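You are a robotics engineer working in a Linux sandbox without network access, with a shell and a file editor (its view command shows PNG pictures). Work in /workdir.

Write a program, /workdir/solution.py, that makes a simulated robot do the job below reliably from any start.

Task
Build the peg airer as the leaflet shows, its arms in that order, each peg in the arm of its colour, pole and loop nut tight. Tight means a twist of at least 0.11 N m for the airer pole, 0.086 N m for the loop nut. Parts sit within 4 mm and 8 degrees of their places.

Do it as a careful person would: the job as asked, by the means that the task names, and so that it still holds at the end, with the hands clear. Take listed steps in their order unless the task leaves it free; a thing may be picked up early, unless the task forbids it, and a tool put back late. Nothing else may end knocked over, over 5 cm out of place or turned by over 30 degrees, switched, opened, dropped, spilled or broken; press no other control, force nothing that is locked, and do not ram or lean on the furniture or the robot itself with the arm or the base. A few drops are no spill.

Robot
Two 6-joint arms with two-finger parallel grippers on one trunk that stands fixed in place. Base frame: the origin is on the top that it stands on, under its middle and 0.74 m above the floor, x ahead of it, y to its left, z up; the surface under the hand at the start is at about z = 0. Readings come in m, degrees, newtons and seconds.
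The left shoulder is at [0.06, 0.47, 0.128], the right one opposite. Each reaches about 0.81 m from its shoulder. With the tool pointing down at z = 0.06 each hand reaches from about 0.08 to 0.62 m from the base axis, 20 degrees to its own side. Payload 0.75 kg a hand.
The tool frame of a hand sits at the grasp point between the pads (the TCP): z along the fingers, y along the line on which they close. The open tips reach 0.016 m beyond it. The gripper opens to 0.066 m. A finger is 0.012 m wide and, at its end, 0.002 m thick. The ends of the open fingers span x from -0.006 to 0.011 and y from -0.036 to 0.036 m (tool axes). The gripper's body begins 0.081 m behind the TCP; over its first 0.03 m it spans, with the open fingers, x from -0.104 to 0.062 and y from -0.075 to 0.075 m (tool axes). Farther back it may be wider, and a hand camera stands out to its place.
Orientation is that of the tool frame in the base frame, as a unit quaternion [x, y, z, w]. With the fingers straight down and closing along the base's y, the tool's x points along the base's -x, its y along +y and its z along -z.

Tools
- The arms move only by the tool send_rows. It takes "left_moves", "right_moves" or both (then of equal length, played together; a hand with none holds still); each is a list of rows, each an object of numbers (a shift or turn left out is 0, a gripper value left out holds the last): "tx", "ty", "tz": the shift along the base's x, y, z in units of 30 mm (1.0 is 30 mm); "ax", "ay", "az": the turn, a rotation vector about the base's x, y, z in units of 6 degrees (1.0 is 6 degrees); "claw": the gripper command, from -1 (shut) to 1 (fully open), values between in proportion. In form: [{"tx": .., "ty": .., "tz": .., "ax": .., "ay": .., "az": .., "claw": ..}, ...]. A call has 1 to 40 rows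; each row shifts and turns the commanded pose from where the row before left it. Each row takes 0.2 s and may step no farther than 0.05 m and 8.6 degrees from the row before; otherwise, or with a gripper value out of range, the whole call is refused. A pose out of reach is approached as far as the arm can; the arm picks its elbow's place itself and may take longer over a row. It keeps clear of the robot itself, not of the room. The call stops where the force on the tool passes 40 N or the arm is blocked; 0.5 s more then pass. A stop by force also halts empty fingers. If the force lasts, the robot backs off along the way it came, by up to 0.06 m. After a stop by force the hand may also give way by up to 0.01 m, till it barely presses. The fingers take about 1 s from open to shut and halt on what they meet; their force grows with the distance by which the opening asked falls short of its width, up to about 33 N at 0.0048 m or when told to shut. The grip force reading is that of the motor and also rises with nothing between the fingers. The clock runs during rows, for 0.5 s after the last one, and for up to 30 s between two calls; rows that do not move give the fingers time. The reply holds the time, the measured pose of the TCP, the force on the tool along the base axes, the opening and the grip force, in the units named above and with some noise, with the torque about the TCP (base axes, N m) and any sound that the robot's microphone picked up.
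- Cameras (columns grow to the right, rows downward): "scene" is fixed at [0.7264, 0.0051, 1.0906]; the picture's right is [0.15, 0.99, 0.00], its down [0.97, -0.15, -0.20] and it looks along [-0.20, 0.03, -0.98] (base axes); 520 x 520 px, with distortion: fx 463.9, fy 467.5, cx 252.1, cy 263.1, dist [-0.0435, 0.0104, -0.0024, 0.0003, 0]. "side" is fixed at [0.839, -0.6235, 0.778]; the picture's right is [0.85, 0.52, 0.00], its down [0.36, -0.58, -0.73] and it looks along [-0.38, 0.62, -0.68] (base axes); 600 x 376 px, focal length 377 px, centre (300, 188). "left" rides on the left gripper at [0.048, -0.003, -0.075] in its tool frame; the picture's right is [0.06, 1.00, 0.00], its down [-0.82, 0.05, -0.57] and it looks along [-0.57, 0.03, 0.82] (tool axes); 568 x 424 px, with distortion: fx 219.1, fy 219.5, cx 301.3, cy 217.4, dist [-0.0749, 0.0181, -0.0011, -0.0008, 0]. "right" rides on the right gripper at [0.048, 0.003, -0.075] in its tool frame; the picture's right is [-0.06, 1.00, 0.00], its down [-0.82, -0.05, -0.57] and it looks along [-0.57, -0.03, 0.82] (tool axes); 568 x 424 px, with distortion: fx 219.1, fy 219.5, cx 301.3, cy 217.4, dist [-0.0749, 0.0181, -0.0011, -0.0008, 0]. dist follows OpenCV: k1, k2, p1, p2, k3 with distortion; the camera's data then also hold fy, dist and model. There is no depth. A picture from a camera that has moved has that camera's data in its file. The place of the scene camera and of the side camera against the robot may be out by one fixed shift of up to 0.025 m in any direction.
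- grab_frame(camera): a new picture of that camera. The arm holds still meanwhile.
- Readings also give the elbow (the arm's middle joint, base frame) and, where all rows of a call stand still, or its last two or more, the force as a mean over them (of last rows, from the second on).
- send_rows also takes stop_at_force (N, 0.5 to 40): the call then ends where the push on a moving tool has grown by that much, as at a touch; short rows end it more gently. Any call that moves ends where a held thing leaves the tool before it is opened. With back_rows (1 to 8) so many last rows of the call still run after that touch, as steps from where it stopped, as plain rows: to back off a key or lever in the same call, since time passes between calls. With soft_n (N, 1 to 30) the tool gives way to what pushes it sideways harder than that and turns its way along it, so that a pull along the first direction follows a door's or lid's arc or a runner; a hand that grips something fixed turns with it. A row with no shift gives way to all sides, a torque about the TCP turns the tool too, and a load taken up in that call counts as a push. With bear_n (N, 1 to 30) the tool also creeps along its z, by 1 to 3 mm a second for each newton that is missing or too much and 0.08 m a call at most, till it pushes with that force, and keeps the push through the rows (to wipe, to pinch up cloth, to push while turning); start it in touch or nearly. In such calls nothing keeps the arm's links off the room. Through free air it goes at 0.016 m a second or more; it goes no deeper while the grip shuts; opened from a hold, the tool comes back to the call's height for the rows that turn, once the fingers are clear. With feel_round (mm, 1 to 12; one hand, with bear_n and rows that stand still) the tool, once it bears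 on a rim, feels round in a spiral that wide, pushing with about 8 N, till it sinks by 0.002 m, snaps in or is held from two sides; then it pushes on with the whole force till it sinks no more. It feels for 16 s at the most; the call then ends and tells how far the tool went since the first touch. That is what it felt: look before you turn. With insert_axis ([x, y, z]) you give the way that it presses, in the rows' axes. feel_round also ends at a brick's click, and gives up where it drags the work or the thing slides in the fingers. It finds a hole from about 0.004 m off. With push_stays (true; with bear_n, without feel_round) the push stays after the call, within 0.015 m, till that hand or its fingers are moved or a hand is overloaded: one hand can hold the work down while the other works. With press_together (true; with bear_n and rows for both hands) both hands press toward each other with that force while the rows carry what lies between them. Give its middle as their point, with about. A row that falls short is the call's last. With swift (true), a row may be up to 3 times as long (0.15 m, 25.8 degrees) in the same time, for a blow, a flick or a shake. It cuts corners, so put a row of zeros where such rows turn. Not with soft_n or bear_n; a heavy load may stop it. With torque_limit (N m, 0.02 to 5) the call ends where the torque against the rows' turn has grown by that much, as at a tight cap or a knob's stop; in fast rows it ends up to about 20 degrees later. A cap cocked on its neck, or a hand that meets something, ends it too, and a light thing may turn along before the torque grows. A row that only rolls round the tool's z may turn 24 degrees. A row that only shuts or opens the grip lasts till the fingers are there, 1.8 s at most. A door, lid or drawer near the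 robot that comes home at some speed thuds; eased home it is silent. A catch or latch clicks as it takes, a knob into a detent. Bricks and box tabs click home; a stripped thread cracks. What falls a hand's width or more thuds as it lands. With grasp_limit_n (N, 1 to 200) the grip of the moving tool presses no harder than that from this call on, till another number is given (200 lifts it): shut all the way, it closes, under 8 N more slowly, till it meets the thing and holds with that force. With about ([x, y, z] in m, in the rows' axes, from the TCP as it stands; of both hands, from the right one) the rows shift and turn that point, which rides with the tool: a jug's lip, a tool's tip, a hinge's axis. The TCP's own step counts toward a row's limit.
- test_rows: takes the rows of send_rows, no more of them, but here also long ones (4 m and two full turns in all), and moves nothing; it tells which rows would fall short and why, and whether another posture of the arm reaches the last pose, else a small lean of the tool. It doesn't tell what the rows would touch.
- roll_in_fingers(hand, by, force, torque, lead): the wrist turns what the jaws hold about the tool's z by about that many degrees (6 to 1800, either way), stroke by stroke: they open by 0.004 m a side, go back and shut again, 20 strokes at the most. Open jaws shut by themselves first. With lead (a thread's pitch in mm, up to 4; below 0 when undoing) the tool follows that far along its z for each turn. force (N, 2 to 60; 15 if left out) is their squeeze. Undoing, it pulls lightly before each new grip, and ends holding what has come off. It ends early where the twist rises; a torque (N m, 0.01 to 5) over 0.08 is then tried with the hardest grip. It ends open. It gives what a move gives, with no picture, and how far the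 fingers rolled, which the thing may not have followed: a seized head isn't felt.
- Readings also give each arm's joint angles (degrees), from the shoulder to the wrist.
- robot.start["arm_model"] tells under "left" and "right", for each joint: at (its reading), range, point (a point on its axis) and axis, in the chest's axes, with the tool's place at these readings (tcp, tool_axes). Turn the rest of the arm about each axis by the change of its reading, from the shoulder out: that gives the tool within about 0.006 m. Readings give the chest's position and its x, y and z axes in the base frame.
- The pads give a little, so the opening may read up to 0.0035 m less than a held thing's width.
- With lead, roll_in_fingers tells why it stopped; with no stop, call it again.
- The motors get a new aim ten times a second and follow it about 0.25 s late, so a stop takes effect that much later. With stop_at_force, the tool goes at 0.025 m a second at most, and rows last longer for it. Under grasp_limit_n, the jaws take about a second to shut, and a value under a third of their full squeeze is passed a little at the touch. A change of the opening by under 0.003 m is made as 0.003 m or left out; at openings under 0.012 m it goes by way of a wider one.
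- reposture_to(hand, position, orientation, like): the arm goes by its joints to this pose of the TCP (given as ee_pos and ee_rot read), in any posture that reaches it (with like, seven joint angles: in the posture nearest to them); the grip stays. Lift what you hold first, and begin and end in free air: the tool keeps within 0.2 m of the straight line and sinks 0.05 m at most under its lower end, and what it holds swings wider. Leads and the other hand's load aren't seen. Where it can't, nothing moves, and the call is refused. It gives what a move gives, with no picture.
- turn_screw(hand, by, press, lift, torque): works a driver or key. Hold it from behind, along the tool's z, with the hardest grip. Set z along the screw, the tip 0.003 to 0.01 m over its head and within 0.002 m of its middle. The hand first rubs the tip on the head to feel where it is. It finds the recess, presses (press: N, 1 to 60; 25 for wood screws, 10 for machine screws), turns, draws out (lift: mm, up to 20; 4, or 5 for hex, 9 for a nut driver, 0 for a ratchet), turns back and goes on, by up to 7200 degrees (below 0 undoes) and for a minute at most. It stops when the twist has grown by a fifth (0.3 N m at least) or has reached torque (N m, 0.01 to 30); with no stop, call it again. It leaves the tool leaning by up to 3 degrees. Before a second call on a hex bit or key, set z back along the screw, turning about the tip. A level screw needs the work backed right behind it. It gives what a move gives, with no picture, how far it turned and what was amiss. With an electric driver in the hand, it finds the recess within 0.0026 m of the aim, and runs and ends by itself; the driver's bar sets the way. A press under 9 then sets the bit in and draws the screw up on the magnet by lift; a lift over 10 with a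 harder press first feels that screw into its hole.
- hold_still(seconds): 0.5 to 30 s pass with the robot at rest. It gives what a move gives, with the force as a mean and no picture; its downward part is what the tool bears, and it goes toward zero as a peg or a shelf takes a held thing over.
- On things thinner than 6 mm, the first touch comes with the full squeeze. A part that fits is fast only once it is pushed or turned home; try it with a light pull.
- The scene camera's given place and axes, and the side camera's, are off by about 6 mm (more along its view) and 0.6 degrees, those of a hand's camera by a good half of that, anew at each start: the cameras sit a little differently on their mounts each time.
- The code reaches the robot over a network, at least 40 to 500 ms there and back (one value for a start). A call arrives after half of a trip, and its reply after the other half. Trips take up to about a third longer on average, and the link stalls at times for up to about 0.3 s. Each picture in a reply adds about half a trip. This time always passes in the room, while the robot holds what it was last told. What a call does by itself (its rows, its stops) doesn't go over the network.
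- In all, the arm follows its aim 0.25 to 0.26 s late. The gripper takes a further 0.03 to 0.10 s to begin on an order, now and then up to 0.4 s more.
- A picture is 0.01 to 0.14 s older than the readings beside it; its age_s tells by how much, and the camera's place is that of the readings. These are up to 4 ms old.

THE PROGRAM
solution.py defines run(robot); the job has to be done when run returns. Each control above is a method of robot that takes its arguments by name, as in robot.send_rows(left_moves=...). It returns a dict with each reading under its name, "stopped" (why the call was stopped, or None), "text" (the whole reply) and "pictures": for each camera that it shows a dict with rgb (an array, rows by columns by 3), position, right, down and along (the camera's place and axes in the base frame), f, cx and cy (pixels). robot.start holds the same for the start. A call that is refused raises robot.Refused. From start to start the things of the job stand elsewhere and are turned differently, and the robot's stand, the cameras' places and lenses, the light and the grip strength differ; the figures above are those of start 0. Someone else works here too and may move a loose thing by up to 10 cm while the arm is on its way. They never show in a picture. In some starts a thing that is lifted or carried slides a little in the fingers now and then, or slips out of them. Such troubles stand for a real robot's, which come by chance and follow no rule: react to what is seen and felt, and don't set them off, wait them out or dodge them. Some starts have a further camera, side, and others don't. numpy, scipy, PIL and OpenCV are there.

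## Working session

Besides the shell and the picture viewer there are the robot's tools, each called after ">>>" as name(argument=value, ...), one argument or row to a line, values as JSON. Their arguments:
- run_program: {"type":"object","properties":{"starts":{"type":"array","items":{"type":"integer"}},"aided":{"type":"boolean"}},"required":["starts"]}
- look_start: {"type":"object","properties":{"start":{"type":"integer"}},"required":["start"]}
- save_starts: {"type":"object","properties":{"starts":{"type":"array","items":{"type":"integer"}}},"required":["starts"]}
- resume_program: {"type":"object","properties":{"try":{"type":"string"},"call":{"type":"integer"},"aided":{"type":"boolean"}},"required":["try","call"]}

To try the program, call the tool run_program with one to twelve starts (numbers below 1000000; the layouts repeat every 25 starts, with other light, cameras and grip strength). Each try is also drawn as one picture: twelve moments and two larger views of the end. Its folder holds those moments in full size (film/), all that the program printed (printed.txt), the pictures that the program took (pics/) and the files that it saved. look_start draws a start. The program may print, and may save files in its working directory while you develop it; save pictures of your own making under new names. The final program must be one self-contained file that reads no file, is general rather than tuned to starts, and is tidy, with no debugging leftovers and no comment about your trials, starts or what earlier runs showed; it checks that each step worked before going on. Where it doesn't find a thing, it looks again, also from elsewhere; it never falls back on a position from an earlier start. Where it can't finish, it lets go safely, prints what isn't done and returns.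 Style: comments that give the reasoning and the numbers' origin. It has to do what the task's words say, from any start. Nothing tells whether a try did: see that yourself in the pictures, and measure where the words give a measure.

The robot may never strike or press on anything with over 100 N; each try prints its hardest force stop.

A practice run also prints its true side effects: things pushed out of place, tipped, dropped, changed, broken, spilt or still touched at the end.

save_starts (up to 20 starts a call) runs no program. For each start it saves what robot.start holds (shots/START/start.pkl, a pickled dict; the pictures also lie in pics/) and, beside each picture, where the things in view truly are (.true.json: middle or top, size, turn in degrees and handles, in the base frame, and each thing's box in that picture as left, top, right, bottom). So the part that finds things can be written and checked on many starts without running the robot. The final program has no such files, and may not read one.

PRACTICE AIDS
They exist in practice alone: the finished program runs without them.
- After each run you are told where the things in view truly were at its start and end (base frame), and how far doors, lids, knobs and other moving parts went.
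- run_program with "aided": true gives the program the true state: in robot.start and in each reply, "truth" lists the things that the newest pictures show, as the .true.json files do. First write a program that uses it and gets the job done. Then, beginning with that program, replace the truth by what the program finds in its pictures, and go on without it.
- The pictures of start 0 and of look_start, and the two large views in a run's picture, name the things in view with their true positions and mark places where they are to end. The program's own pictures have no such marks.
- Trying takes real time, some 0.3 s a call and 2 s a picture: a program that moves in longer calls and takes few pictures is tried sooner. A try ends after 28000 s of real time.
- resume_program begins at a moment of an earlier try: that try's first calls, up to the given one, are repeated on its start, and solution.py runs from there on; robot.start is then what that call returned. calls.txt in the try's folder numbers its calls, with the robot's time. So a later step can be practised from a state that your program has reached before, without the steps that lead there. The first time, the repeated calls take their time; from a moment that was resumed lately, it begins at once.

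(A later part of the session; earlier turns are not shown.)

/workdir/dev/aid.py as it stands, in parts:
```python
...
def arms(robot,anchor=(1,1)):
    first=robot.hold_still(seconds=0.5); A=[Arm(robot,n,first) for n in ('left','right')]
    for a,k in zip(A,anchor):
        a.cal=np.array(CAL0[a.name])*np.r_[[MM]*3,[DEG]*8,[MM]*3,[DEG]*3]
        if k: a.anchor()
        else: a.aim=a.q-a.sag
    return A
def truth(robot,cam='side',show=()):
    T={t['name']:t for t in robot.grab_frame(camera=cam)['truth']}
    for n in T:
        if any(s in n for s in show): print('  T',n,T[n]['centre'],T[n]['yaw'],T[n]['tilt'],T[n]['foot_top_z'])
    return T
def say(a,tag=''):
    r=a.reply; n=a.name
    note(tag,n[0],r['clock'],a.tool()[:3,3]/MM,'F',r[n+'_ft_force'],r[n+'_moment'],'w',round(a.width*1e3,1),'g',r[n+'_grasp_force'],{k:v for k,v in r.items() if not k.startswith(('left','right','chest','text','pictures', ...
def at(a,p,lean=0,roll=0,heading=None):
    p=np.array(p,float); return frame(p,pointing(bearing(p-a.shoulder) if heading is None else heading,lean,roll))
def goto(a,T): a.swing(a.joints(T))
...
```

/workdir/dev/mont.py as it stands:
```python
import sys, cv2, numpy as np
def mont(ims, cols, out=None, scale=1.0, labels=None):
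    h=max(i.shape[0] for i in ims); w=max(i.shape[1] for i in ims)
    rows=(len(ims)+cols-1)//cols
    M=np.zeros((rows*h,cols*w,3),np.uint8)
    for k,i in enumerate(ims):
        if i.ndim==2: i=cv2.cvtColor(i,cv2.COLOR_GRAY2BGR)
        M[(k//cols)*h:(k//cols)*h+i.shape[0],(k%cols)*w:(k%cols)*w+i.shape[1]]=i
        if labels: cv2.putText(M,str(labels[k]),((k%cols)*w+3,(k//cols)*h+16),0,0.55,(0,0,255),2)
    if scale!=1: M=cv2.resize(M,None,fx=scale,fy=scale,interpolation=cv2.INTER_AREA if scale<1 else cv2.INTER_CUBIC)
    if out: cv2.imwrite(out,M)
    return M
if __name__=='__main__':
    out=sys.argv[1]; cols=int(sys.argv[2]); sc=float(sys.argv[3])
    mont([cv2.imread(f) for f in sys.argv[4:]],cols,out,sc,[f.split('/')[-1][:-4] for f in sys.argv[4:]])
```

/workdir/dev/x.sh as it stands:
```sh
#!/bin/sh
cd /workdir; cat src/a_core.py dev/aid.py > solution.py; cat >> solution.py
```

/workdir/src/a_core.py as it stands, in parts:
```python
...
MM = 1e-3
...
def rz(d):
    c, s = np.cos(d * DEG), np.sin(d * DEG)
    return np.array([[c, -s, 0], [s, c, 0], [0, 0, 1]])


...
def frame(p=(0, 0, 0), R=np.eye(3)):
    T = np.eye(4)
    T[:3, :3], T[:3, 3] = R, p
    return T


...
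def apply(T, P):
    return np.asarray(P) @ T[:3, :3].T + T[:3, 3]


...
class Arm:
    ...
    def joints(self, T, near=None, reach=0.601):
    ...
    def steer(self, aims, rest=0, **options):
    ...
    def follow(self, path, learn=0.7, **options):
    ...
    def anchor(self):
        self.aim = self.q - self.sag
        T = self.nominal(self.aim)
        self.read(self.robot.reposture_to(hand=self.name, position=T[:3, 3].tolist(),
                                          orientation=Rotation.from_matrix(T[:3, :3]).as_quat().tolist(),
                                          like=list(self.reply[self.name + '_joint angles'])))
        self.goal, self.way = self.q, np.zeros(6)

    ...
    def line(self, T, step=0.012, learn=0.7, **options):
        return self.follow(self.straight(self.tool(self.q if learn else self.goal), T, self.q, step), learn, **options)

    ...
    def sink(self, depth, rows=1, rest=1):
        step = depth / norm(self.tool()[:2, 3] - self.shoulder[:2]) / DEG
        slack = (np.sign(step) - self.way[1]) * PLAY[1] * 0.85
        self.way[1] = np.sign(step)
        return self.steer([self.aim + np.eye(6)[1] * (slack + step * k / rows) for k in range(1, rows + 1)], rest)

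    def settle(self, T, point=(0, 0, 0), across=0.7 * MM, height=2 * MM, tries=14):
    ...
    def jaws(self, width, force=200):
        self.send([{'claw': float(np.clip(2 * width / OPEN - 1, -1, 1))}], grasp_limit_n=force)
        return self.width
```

>>> resume_program(
  try="024_start0",
  call=616,
  aided=true,
)

```text
start 0: the program ran to its end; ended at 1276 s after 315 calls; force stops 0; side effects: airer loop is still touched; picture: runs/025_start0/film.png
truly, at the start (base frame, m): airer foot middle [0.453, -0.029, 0.016], turned 98.0 degrees; airer hub middle [0.498, 0.26, 0.023], turned 90.0 degrees; red airer arm middle [0.566, -0.303, 0.022], turned 106.0 degrees; red swivel peg middle [0.361, 0.416, 0.038], turned 125.0 degrees; yellow airer arm middle [0.436, -0.341, 0.022], turned 106.0 degrees; yellow swivel peg middle [0.47, 0.176, 0.038], turned -161.0 degrees; green airer arm middle [0.522, -0.316, 0.022], turned 106.0 degrees; green swivel peg middle [0.352, 0.276, 0.038], turned -100.0 degrees; blue airer arm middle [0.393, -0.353, 0.022], turned 106.0 degrees; blue swivel peg middle [0.374, 0.186, 0.038], turned 95.0 degrees; pink airer arm middle [0.479, -0.328, 0.022], turned 106.0 degrees; pink swivel peg middle [0.651, 0.227, 0.038], turned 109.0 degrees; clamp disc middle [0.58, 0.26, 0.01], turned 90.0 degrees; airer pole middle [0.495, 0.39, 0.08], turned 90.0 degrees; loop nut middle [0.58, 0.38, 0.029], turned 90.0 degrees; airer leaflet middle [0.175, 0.01, 0.133], turned 84.0 degrees
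truly, at the end (base frame, m): airer foot middle [0.365, 0.054, 0.016], turned 66.0 degrees; airer hub middle [0.366, 0.055, 0.129], turned -83.0 degrees; red airer arm middle [0.327, 0.136, 0.129], turned 115.0 degrees; red swivel peg middle [0.361, 0.416, 0.038], turned 125.0 degrees; yellow airer arm middle [0.276, 0.043, 0.129], turned -172.0 degrees; yellow swivel peg middle [0.47, 0.176, 0.038], turned -161.0 degrees; green airer arm middle [0.357, 0.007, 0.077], turned -98.0 degrees; green swivel peg middle [0.352, 0.276, 0.038], turned -100.0 degrees; blue airer arm middle [0.335, -0.139, 0.016], turned 73.0 degrees; blue swivel peg middle [0.374, 0.186, 0.038], turned 95.0 degrees; pink airer arm middle [0.304, -0.121, 0.016], turned 72.0 degrees; pink swivel peg middle [0.652, 0.227, 0.038], turned 108.0 degrees; clamp disc middle [0.366, 0.055, 0.154], turned 43.0 degrees; airer pole middle [0.365, 0.054, 0.096], turned 23.0 degrees; loop nut middle [0.365, 0.054, 0.187], turned 36.0 degrees; airer leaflet middle [0.173, 0.01, 0.133], turned 85.0 degrees
] [0.2, -0.4, -6.2, 3.0]
  T clamp disc [0.366, 0.054, 0.154] 58.0 5 [0.146, 0.163]
  T loop nut [0.366, 0.054, 0.191] -145.0 0 [0.166, 0.216]
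  T airer foot [0.366, 0.054, 0.016] 65.0 0 [0.0, 0.032]
  T airer hub [0.366, 0.054, 0.129] -85.0 1 [0.109, 0.149]
  T clamp disc [0.366, 0.054, 0.154] 59.0 5 [0.146, 0.163]
  T loop nut [0.366, 0.054, 0.191] 36.0 0 [0.165, 0.216]
settle 13 [-0.49 -0.5  -1.56]
  T airer foot [0.366, 0.054, 0.016] 65.0 0 [0.0, 0.032]
  T airer hub [0.366, 0.054, 0.129] -84.0 1 [0.109, 0.149]
  T clamp disc [0.366, 0.054, 0.154] 59.0 5 [0.146, 0.163]
  T loop nut [0.366, 0.054, 0.19] -144.0 0 [0.165, 0.215]
settle 4 [-0.19  0.61  0.34]
  T airer foot [0.365, 0.054, 0.016] 66.0 0 [0.0, 0.032]
  T airer hub [0.366, 0.054, 0.129] -84.0 1 [0.109, 0.148]
  T clamp disc [0.366, 0.054, 0.154] 59.0 5 [0.146, 0.163]
  T loop nut [0.366, 0.054, 0.19] 36.0 0 [0.164, 0.215]
settle 3 [-0.17 -0.44 -0.44]
  T airer foot [0.365, 0.054, 0.016] 66.0 0 [0.0, 0.032]
  T airer hub [0.366, 0.054, 0.129] -84.0 1 [0.109, 0.148]
  T clamp disc [0.366, 0.054, 0.154] 59.0 5 [0.146, 0.163]
  T loop nut [0.366, 0.054, 0.189] -145.0 0 [0.164, 0.214]
settle 10 [ 0.47 -0.17  1.41]
  T airer foot [0.365, 0.054, 0.016] 66.0 0 [0.0, 0.032]
  T airer hub [0.366, 0.054, 0.129] -84.0 1 [0.109, 0.148]
  T clamp disc [0.366, 0.054, 0.154] 60.0 5 [0.146, 0.163]
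  T loop nut [0.366, 0.054, 0.189] 36.0 0 [0.164, 0.214]
settle 6 [-0.35 -0.15 -0.3 ]
  T airer foot [0.365, 0.054, 0.016] 66.0 0 [0.0, 0.032]
  T airer hub [0.366, 0.054, 0.129] -84.0 1 [0.109, 0.148]
  T clamp disc [0.366, 0.054, 0.154] 60.0 5 [0.146, 0.163]
  T loop nut [0.366, 0.054, 0.188] -144.0 0 [0.163, 0.213]
settle 4 [ 0.53  0.28 -1.69]
  T airer foot [0.366, 0.054, 0.016] 66.0 0 [0.0, 0.032]
  T airer hub [0.366, 0.054, 0.129] -83.0 1 [0.11, 0.148]
  T clamp disc [0.366, 0.054, 0.154] 61.0 5 [0.146, 0.163]
  T loop nut [0.366, 0.054, 0.188] 36.0 0 [0.163, 0.213]
settle 1 [ 0.27  0.15 -0.43]
  T airer foot [0.365, 0.054, 0.016] 66.0 0 [0.0, 0.032]
  T airer hub [0.366, 0.055, 0.129] -83.0 1 [0.11, 0.148]
  T clamp disc [0.366, 0.055, 0.154] 62.0 5 [0.146, 0.163]
  T loop nut [0.366, 0.054, 0.187] -144.0 0 [0.162, 0.212]
settle 13 [ 0.14  1.16 -4.67]
  T airer foot [0.365, 0.054, 0.016] 66.0 0 [0.0, 0.032]
  T airer hub [0.366, 0.055, 0.129] -83.0 1 [0.109, 0.148]
  T clamp disc [0.366, 0.054, 0.155] 45.0 2 [0.148, 0.161]
  T loop nut [0.366, 0.054, 0.187] 36.0 0 [0.162, 0.212]
settle 13 [-0.19 -0.68  1.63]
```

```bash
cd /workdir; head -20 runs/025_start0/printed.txt | cut -c1-600;  python3 dev/mont.py v/a.png 3 0.9 $(ls runs/025_start0/pics/*left.png | tail -8)
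```

```text
settle 3 [ 0.39 -0.55 -0.11]
disc l 901.7 [580.82 259.16  22.95] F [22.2, -9.7, 0.1] [0.11, 0.17, -0.04] w 50.7 g 33.1 {}
  T clamp disc [0.496, 0.302, 0.193] 90.0 0 [0.187, 0.199]
settle 1 [ 0.61 -0.3   1.35]
  T clamp disc [0.366, 0.054, 0.184] 58.0 0 [0.178, 0.19]
seat 11 [-0.4, -1.2, 5.2, 0.0] [0.3, -0.5, 4.2, 0.0] [-0.2, -0.1, 2.3, 0.0] .. [-1.2, 0.2, 0.7, 0.0] [-0.1, -0.3, -5.5, 0.0] [0.2, -0.1, -10.9, 0.0] [0.0, 0.1, -11.0, 0.0]
  T clamp disc [0.366, 0.054, 0.154] 58.0 5 [0.146, 0.163]
settle 4 [-0.36  0.1   0.62]
nut l 945.8 [581.27 379.42  23.81] F [19.8, -3.5, 0.3] [-0.03, 0.32, 0.02] w 24.3 g 33.0 {}
  T loop nut [0.497, 0.361, 0.209] 165.0 0 [0.183, 0.234]
settle 0 [-0.05 -0.57  1.42]
  T loop nut [0.364, 0.053, 0.203] -145.0 1 [0.178, 0.229]
seat 29 [1.6, -0.4, 3.8, 0.0] [2.1, -1.0, 1.8, 0.0] [1.2, 0.1, -1.1, 0.0] .. [0.7, 0.7, -4.6, 0.0] [0.3, 0.3, -5.4, 0.0] [0.2, 0.1, -5.4, 1.1] [-0.1, 0.3, -5.5, 1.4] [0.0, 0.0, -5.6, 1.7] [0.0, -0.1, -5.5, 2.0] [0.1, -0.1, -5.5, 2.3] [0.1, -0.3, -5.5, 2.6] [-0.0, 0.0, -5.6, 2.9] [0.2, -0.4, -6.2, 3.0]
  T clamp disc [0.366, 0.054, 0.154] 58.0 5 [0.146, 0.163]
  T loop nut [0.366, 0.054, 0.191] -145.0 0 [0.166, 0.216]
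  T airer foot [0.366, 0.054, 0.016] 65.0 0 [0.0, 0.032]
  T airer hub [0.366, 0.054, 0.129] -85.0 1 [0.109, 0.149]
  T clamp disc [0.366, 0.054, 0.154] 59.0 5 [0.146, 0.163]
  T loop nut [0.366, 0.054, 0.191] 36.0 0 [0.165, 0.216]
settle 13 [-0.49 -0.5  -1.56]
```

View /workdir/v/a.png

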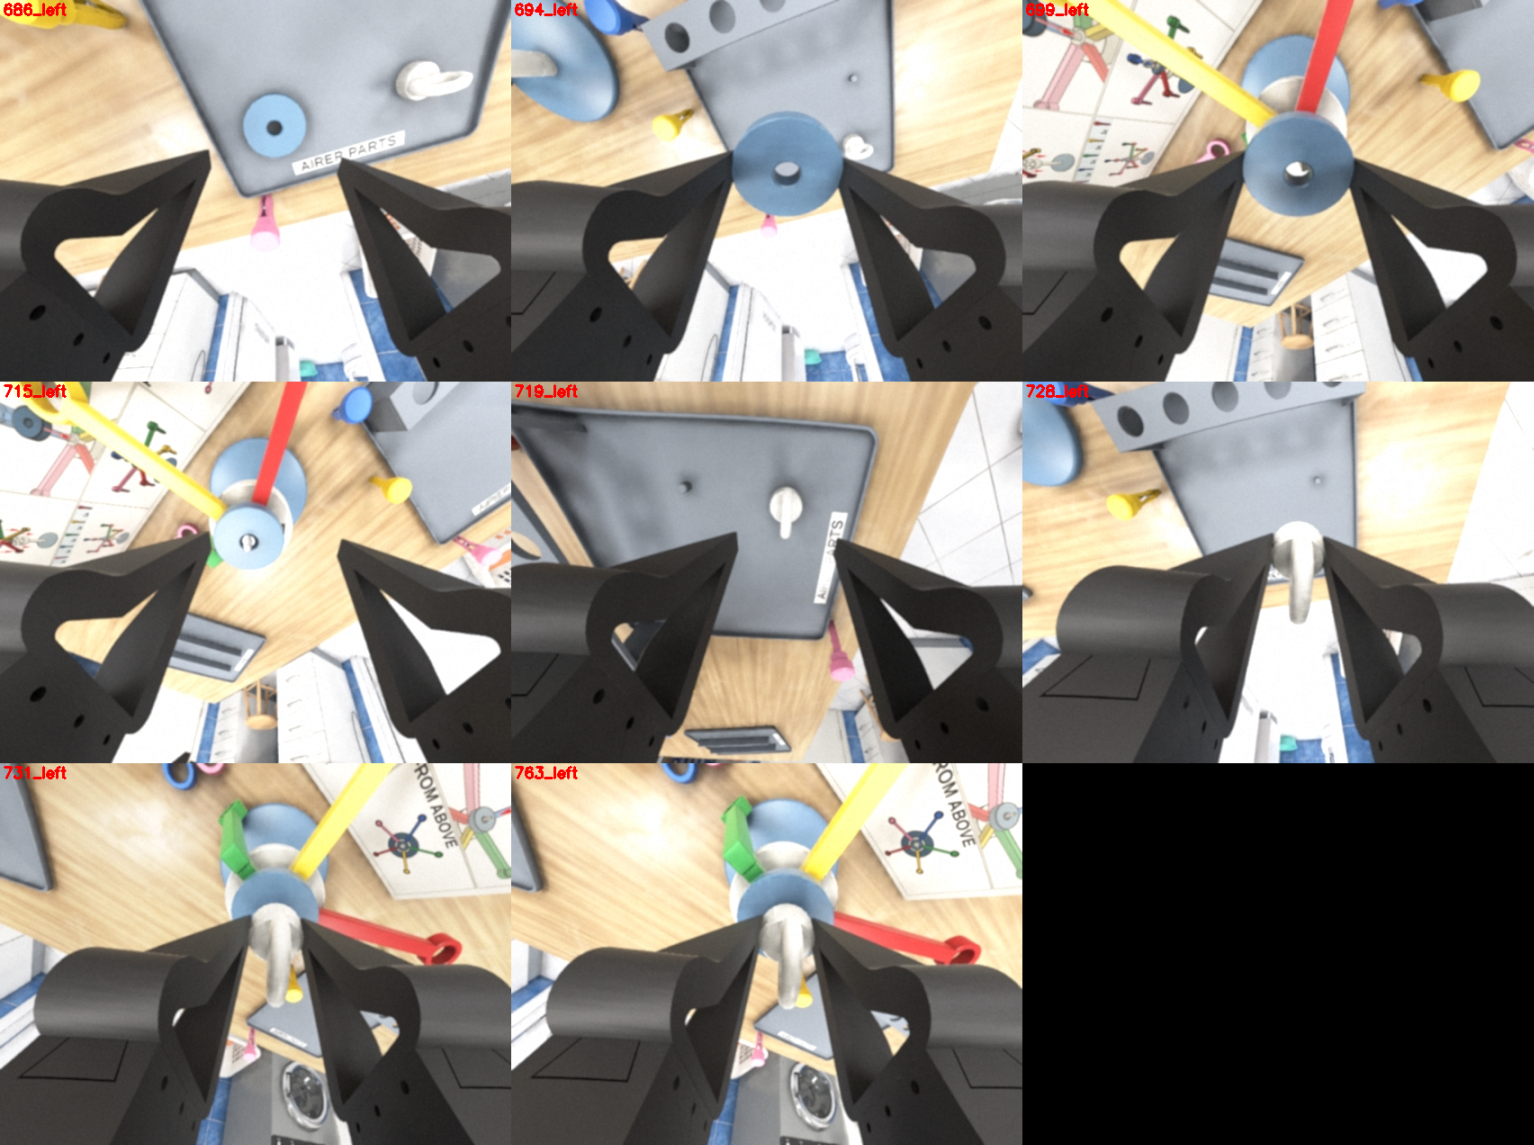

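```bash
cd /workdir; tail -1 runs/025_start0/calls.txt; dev/x.sh <<'E'
def run(robot):
    L,R=arms(robot,(0,1)); E5=np.eye(6)[5]; L.jaws(0.05); L.anchor()
    t=truth(robot,'side',['airer','nut','disc']);  F=t['airer pole']['centre']; LOG=[]
    L.settle(at(L,[F[0],F[1],0.181]),height=2*MM); L.jaws(0)
    def turn(d,n):
        for k in range(n):
            L.steer([L.aim+E5*d],0); m=L.reply['left_moment'][2]; LOG.append(m)
            ex={k:v for k,v in L.reply.items() if not k.startswith(('left','right','chest','text','pictures','truth','clock')) and v}
            if ex: print(len(LOG),ex)
    for s in range(5):
        L.sink(0.002)
        turn(10,18); truth(robot,'side',['nut','disc','hub','foot']); print(LOG[-18:])
        L.jaws(0.05); L.sink(-0.003); L.steer([L.aim-E5*90,L.aim-E5*180])
        if sum(np.array(LOG)>0.2)>8: break
        L.settle(at(L,[F[0],F[1],0.181]),height=2.5*MM); L.jaws(0)
    L.jaws(0.05); L.sink(-0.06,5); goto(L,at(L,[0.36,0.2,0.26])); L.jaws(0)
    t=truth(robot,'side',['hub']); psi=t['red airer arm']['yaw']; H=frame([F[0],F[1],0.134],rz(psi))
    fork=lambda a,z=0.008:at(L,apply(H,rz(a)@[0.12,0,z]),0,0)
    goto(L,fork(16,0.1)); L.line(fork(16))
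    for k in range(4):
        L.follow([L.joints(fork(a)) for a in np.linspace(16-12*k,4-12*k,6)]); say(L); truth(robot,'side',['nut','disc','hub','foot','pole'])
    L.line(fork(-25)); L.line(fork(-25,0.1))
E
```

```text
931 1275.5 s send_rows
```

>>> resume_program(
  try="025_start0",
  call=931,
  aided=true,
)

```text
start 0: the program crashed; ended at 1468 s after 151 calls; force stops 0; side effects: airer arm0 is still touched; picture: runs/026_start0/film.png
truly, at the start (base frame, m): airer foot middle [0.453, -0.029, 0.016], turned 98.0 degrees; airer hub middle [0.498, 0.26, 0.023], turned 90.0 degrees; red airer arm middle [0.566, -0.303, 0.022], turned 106.0 degrees; red swivel peg middle [0.361, 0.416, 0.038], turned 125.0 degrees; yellow airer arm middle [0.436, -0.341, 0.022], turned 106.0 degrees; yellow swivel peg middle [0.47, 0.176, 0.038], turned -161.0 degrees; green airer arm middle [0.522, -0.316, 0.022], turned 106.0 degrees; green swivel peg middle [0.352, 0.276, 0.038], turned -100.0 degrees; blue airer arm middle [0.393, -0.353, 0.022], turned 106.0 degrees; blue swivel peg middle [0.374, 0.186, 0.038], turned 95.0 degrees; pink airer arm middle [0.479, -0.328, 0.022], turned 106.0 degrees; pink swivel peg middle [0.651, 0.227, 0.038], turned 109.0 degrees; clamp disc middle [0.58, 0.26, 0.01], turned 90.0 degrees; airer pole middle [0.495, 0.39, 0.08], turned 90.0 degrees; loop nut middle [0.58, 0.38, 0.029], turned 90.0 degrees; airer leaflet middle [0.175, 0.01, 0.133], turned 84.0 degrees
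truly, at the end (base frame, m): airer foot middle [0.379, 0.052, 0.016], turned -16.0 degrees; airer hub middle [0.378, 0.052, 0.129], turned -170.0 degrees; red airer arm middle [0.459, 0.093, 0.131], turned 27.0 degrees; red swivel peg middle [0.361, 0.416, 0.038], turned 125.0 degrees; yellow airer arm middle [0.363, 0.141, 0.132], turned 100.0 degrees; yellow swivel peg middle [0.47, 0.176, 0.038], turned -161.0 degrees; green airer arm middle [0.33, 0.06, 0.077], turned 174.0 degrees; green swivel peg middle [0.352, 0.276, 0.038], turned -100.0 degrees; blue airer arm middle [0.335, -0.139, 0.016], turned 73.0 degrees; blue swivel peg middle [0.374, 0.186, 0.038], turned 95.0 degrees; pink airer arm middle [0.304, -0.121, 0.016], turned 72.0 degrees; pink swivel peg middle [0.652, 0.227, 0.038], turned 108.0 degrees; clamp disc middle [0.379, 0.052, 0.154], turned -110.0 degrees; airer pole middle [0.379, 0.052, 0.096], turned -59.0 degrees; loop nut middle [0.379, 0.052, 0.185], turned -96.0 degrees; airer parts tray middle [0.511, 0.32, 0.037], turned 90.0 degrees
 T clamp disc [0.365, 0.054, 0.154] -8.0 0 [0.148, 0.16]
  T loop nut [0.365, 0.054, 0.185] -144.0 0 [0.16, 0.21]
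[0.02, 0.03, 0.06, 0.04, 0.01, 0.01, 0.05, 0.01, 0.05, 0.08, 0.07, 0.03, 0.06, 0.02, 0.09, 0.03, 0.04, 0.02]
settle 5 [ 0.41 -0.56 -0.21]
  T airer foot [0.365, 0.054, 0.016] 67.0 0 [0.0, 0.032]
  T airer hub [0.365, 0.054, 0.129] -86.0 1 [0.109, 0.149]
  T clamp disc [0.365, 0.055, 0.154] -16.0 0 [0.148, 0.16]
  T loop nut [0.365, 0.054, 0.185] 49.0 0 [0.16, 0.21]
[0.01, 0.11, 0.02, 0.04, 0.06, 0.06, 0.07, 0.04, 0.07, 0.12, 0.14, 0.14, 0.23, 0.26, 0.32, 0.37, 0.36, 0.41]
settle 3 [ 0.33 -0.19  1.38]
  T airer foot [0.37, 0.056, 0.016] -5.0 0 [0.0, 0.032]
  T airer hub [0.37, 0.056, 0.129] -159.0 1 [0.109, 0.148]
  T clamp disc [0.371, 0.056, 0.154] -99.0 1 [0.147, 0.16]
  T loop nut [0.37, 0.056, 0.185] -85.0 0 [0.159, 0.21]
[0.46, 0.33, 0.25, 0.36, 0.48, 0.6, 0.61, 0.73, 0.68, 0.51, 0.71, 0.69, 0.69, 0.78, 0.66, 0.63, 0.72, 0.73]
  T airer hub [0.37, 0.056, 0.129] -159.0 1 [0.109, 0.148]
 l 1465.5 [451.01 137.56 137.38] F [-16.5, 14.6, -4.8] [-0.19, -0.3, -0.05] w 0.0 g 24.7 {}
  T airer foot [0.372, 0.056, 0.016] -7.0 0 [0.0, 0.032]
  T airer hub [0.372, 0.055, 0.129] -161.0 1 [0.11, 0.148]
  T clamp disc [0.373, 0.055, 0.154] -101.0 1 [0.147, 0.16]
  T airer pole [0.372, 0.055, 0.096] -51.0 0 [0.02, 0.172]
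  T loop nut [0.372, 0.055, 0.185] -88.0 0 [0.159, 0.21]
 l 1468.0 [469.36 119.17 141.61] F [-6.8, 8.3, 2.4] [0.05, 0.22, -0.06] w 0.0 g 25.1 {}
  T airer foot [0.379, 0.052, 0.016] -16.0 0 [0.0, 0.032]
  T airer hub [0.378, 0.052, 0.129] -170.0 1 [0.11, 0.148]
  T clamp disc [0.38, 0.052, 0.154] -110.0 1 [0.147, 0.16]
  T airer pole [0.379, 0.052, 0.096] -59.0 0 [0.02, 0.172]
  T loop nut [0.379, 0.052, 0.185] -96.0 0 [0.159, 0.21]
Traceback (most recent call last):
  File "solution.py", line 329, in run
    L.follow([L.joints(fork(a)) for a in np.linspace(16-12*k,4-12*k,6)]); say(L); truth(robot,'side',['nut','disc','hub','foot','pole'])
    ~~~~~~~~^^^^^^^^^^^^^^^^^^^^^^^^^^^^^^^^^^^^^^^^^^^^^^^^^^^^^^^^^^^^
  File "solution.py", line 177, in follow
    self.way = np.clip(self.way + (q - before) / 0.1, -1, 1)
                                   ~~^~~~~~~~
TypeError: unsupported operand type(s) for -: 'NoneType' and 'float'
```

```bash
cd /workdir; head -60 runs/026_start0/printed.txt | cut -c1-200
```

```text
  T airer foot [0.365, 0.054, 0.016] 67.0 0 [0.0, 0.032]
  T airer hub [0.365, 0.054, 0.129] -83.0 1 [0.109, 0.148]
  T red airer arm [0.327, 0.136, 0.131] 115.0 1 [0.115, 0.148]
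  T yellow airer arm [0.275, 0.042, 0.13] -172.0 2 [0.112, 0.148]
  T green airer arm [0.356, 0.006, 0.076] -97.0 76 [0.0, 0.153]
  T blue airer arm [0.335, -0.139, 0.016] 73.0 180 [0.0, 0.032]
  T pink airer arm [0.304, -0.121, 0.016] 72.0 180 [0.0, 0.032]
  T clamp disc [0.365, 0.054, 0.154] -2.0 1 [0.147, 0.161]
  T airer pole [0.365, 0.054, 0.096] 24.0 0 [0.02, 0.172]
  T loop nut [0.365, 0.054, 0.187] 36.0 0 [0.162, 0.212]
  T airer leaflet [0.173, 0.01, 0.133] 85.0 0 [0.0, 0.265]
settle 3 [0.43 0.37 1.54]
  T airer foot [0.365, 0.054, 0.016] 67.0 0 [0.0, 0.032]
  T airer hub [0.365, 0.054, 0.129] -83.0 1 [0.109, 0.149]
  T clamp disc [0.365, 0.054, 0.155] -2.0 3 [0.147, 0.162]
  T loop nut [0.365, 0.054, 0.186] -144.0 0 [0.161, 0.211]
[0.05, 0.03, 0.03, 0.03, 0.06, 0.03, -0.02, 0.02, 0.01, 0.02, 0.02, 0.03, 0.03, 0.06, 0.06, 0.03, 0.05, 0.08]
settle 3 [ 0.1  -0.67  1.43]
  T airer foot [0.365, 0.054, 0.016] 67.0 0 [0.0, 0.032]
  T airer hub [0.365, 0.054, 0.129] -83.0 1 [0.109, 0.149]
  T clamp disc [0.365, 0.054, 0.154] -5.0 1 [0.148, 0.161]
  T loop nut [0.365, 0.054, 0.186] 37.0 0 [0.161, 0.211]
[0.06, 0.0, 0.07, 0.09, 0.05, 0.02, 0.03, 0.02, 0.02, 0.02, 0.05, 0.02, 0.02, 0.02, 0.03, 0.03, 0.07, 0.02]
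settle 1 [-0.25  0.43 -0.22]
  T airer foot [0.364, 0.054, 0.016] 67.0 0 [0.0, 0.032]
  T airer hub [0.365, 0.054, 0.129] -84.0 1 [0.109, 0.149]
  T clamp disc [0.365, 0.054, 0.154] -8.0 0 [0.148, 0.16]
  T loop nut [0.365, 0.054, 0.185] -144.0 0 [0.16, 0.21]
[0.02, 0.03, 0.06, 0.04, 0.01, 0.01, 0.05, 0.01, 0.05, 0.08, 0.07, 0.03, 0.06, 0.02, 0.09, 0.03, 0.04, 0.02]
settle 5 [ 0.41 -0.56 -0.21]
  T airer foot [0.365, 0.054, 0.016] 67.0 0 [0.0, 0.032]
  T airer hub [0.365, 0.054, 0.129] -86.0 1 [0.109, 0.149]
  T clamp disc [0.365, 0.055, 0.154] -16.0 0 [0.148, 0.16]
  T loop nut [0.365, 0.054, 0.185] 49.0 0 [0.16, 0.21]
[0.01, 0.11, 0.02, 0.04, 0.06, 0.06, 0.07, 0.04, 0.07, 0.12, 0.14, 0.14, 0.23, 0.26, 0.32, 0.37, 0.36, 0.41]
settle 3 [ 0.33 -0.19  1.38]
  T airer foot [0.37, 0.056, 0.016] -5.0 0 [0.0, 0.032]
  T airer hub [0.37, 0.056, 0.129] -159.0 1 [0.109, 0.148]
  T clamp disc [0.371, 0.056, 0.154] -99.0 1 [0.147, 0.16]
  T loop nut [0.37, 0.056, 0.185] -85.0 0 [0.159, 0.21]
[0.46, 0.33, 0.25, 0.36, 0.48, 0.6, 0.61, 0.73, 0.68, 0.51, 0.71, 0.69, 0.69, 0.78, 0.66, 0.63, 0.72, 0.73]
  T airer hub [0.37, 0.056, 0.129] -159.0 1 [0.109, 0.148]
 l 1465.5 [451.01 137.56 137.38] F [-16.5, 14.6, -4.8] [-0.19, -0.3, -0.05] w 0.0 g 24.7 {}
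  T airer foot [0.372, 0.056, 0.016] -7.0 0 [0.0, 0.032]
  T airer hub [0.372, 0.055, 0.129] -161.0 1 [0.11, 0.148]
  T clamp disc [0.373, 0.055, 0.154] -101.0 1 [0.147, 0.16]
  T airer pole [0.372, 0.055, 0.096] -51.0 0 [0.02, 0.172]
  T loop nut [0.372, 0.055, 0.185] -88.0 0 [0.159, 0.21]
 l 1468.0 [469.36 119.17 141.61] F [-6.8, 8.3, 2.4] [0.05, 0.22, -0.06] w 0.0 g 25.1 {}
  T airer foot [0.379, 0.052, 0.016] -16.0 0 [0.0, 0.032]
  T airer hub [0.378, 0.052, 0.129] -170.0 1 [0.11, 0.148]
  T clamp disc [0.38, 0.052, 0.154] -110.0 1 [0.147, 0.16]
  T airer pole [0.379, 0.052, 0.096] -59.0 0 [0.02, 0.172]
  T loop nut [0.379, 0.052, 0.185] -96.0 0 [0.159, 0.21]
Traceback (most recent call last):
  File "solution.py", line 329, in run
```

```bash
cd /workdir; python3 - <<'E'
import sys; sys.path.insert(0,'dev')
from mont import *
print(cv2.__version__, hasattr(cv2,'SIFT_create'))
ims=[]
for f in ('runs/025_start0/pics/715_left.png','runs/010_start0/pics/027_left.png'):
    im=cv2.imread(f); im=(255*(im/255.)**0.55).astype(np.uint8)[140:]; im=cv2.resize(im,None,fx=2.5,fy=2.5,interpolation=cv2.INTER_CUBIC)
    for x in range(0,568,20):
        for y in range(140,424,20): cv2.circle(im,(int((x+.5)*2.5),int((y-140+.5)*2.5)),1,(0,0,255),-1)
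        if x%40==0: cv2.putText(im,str(x),(int(x*2.5)-10,12),0,0.45,(0,0,255))
    for y in range(160,424,20): cv2.putText(im,str(y),(0,int((y-140)*2.5)+5),0,0.45,(0,0,255))
    ims.append(im)
mont(ims,1,'v/a.png')
E
```

```text
4.12.0 True
```

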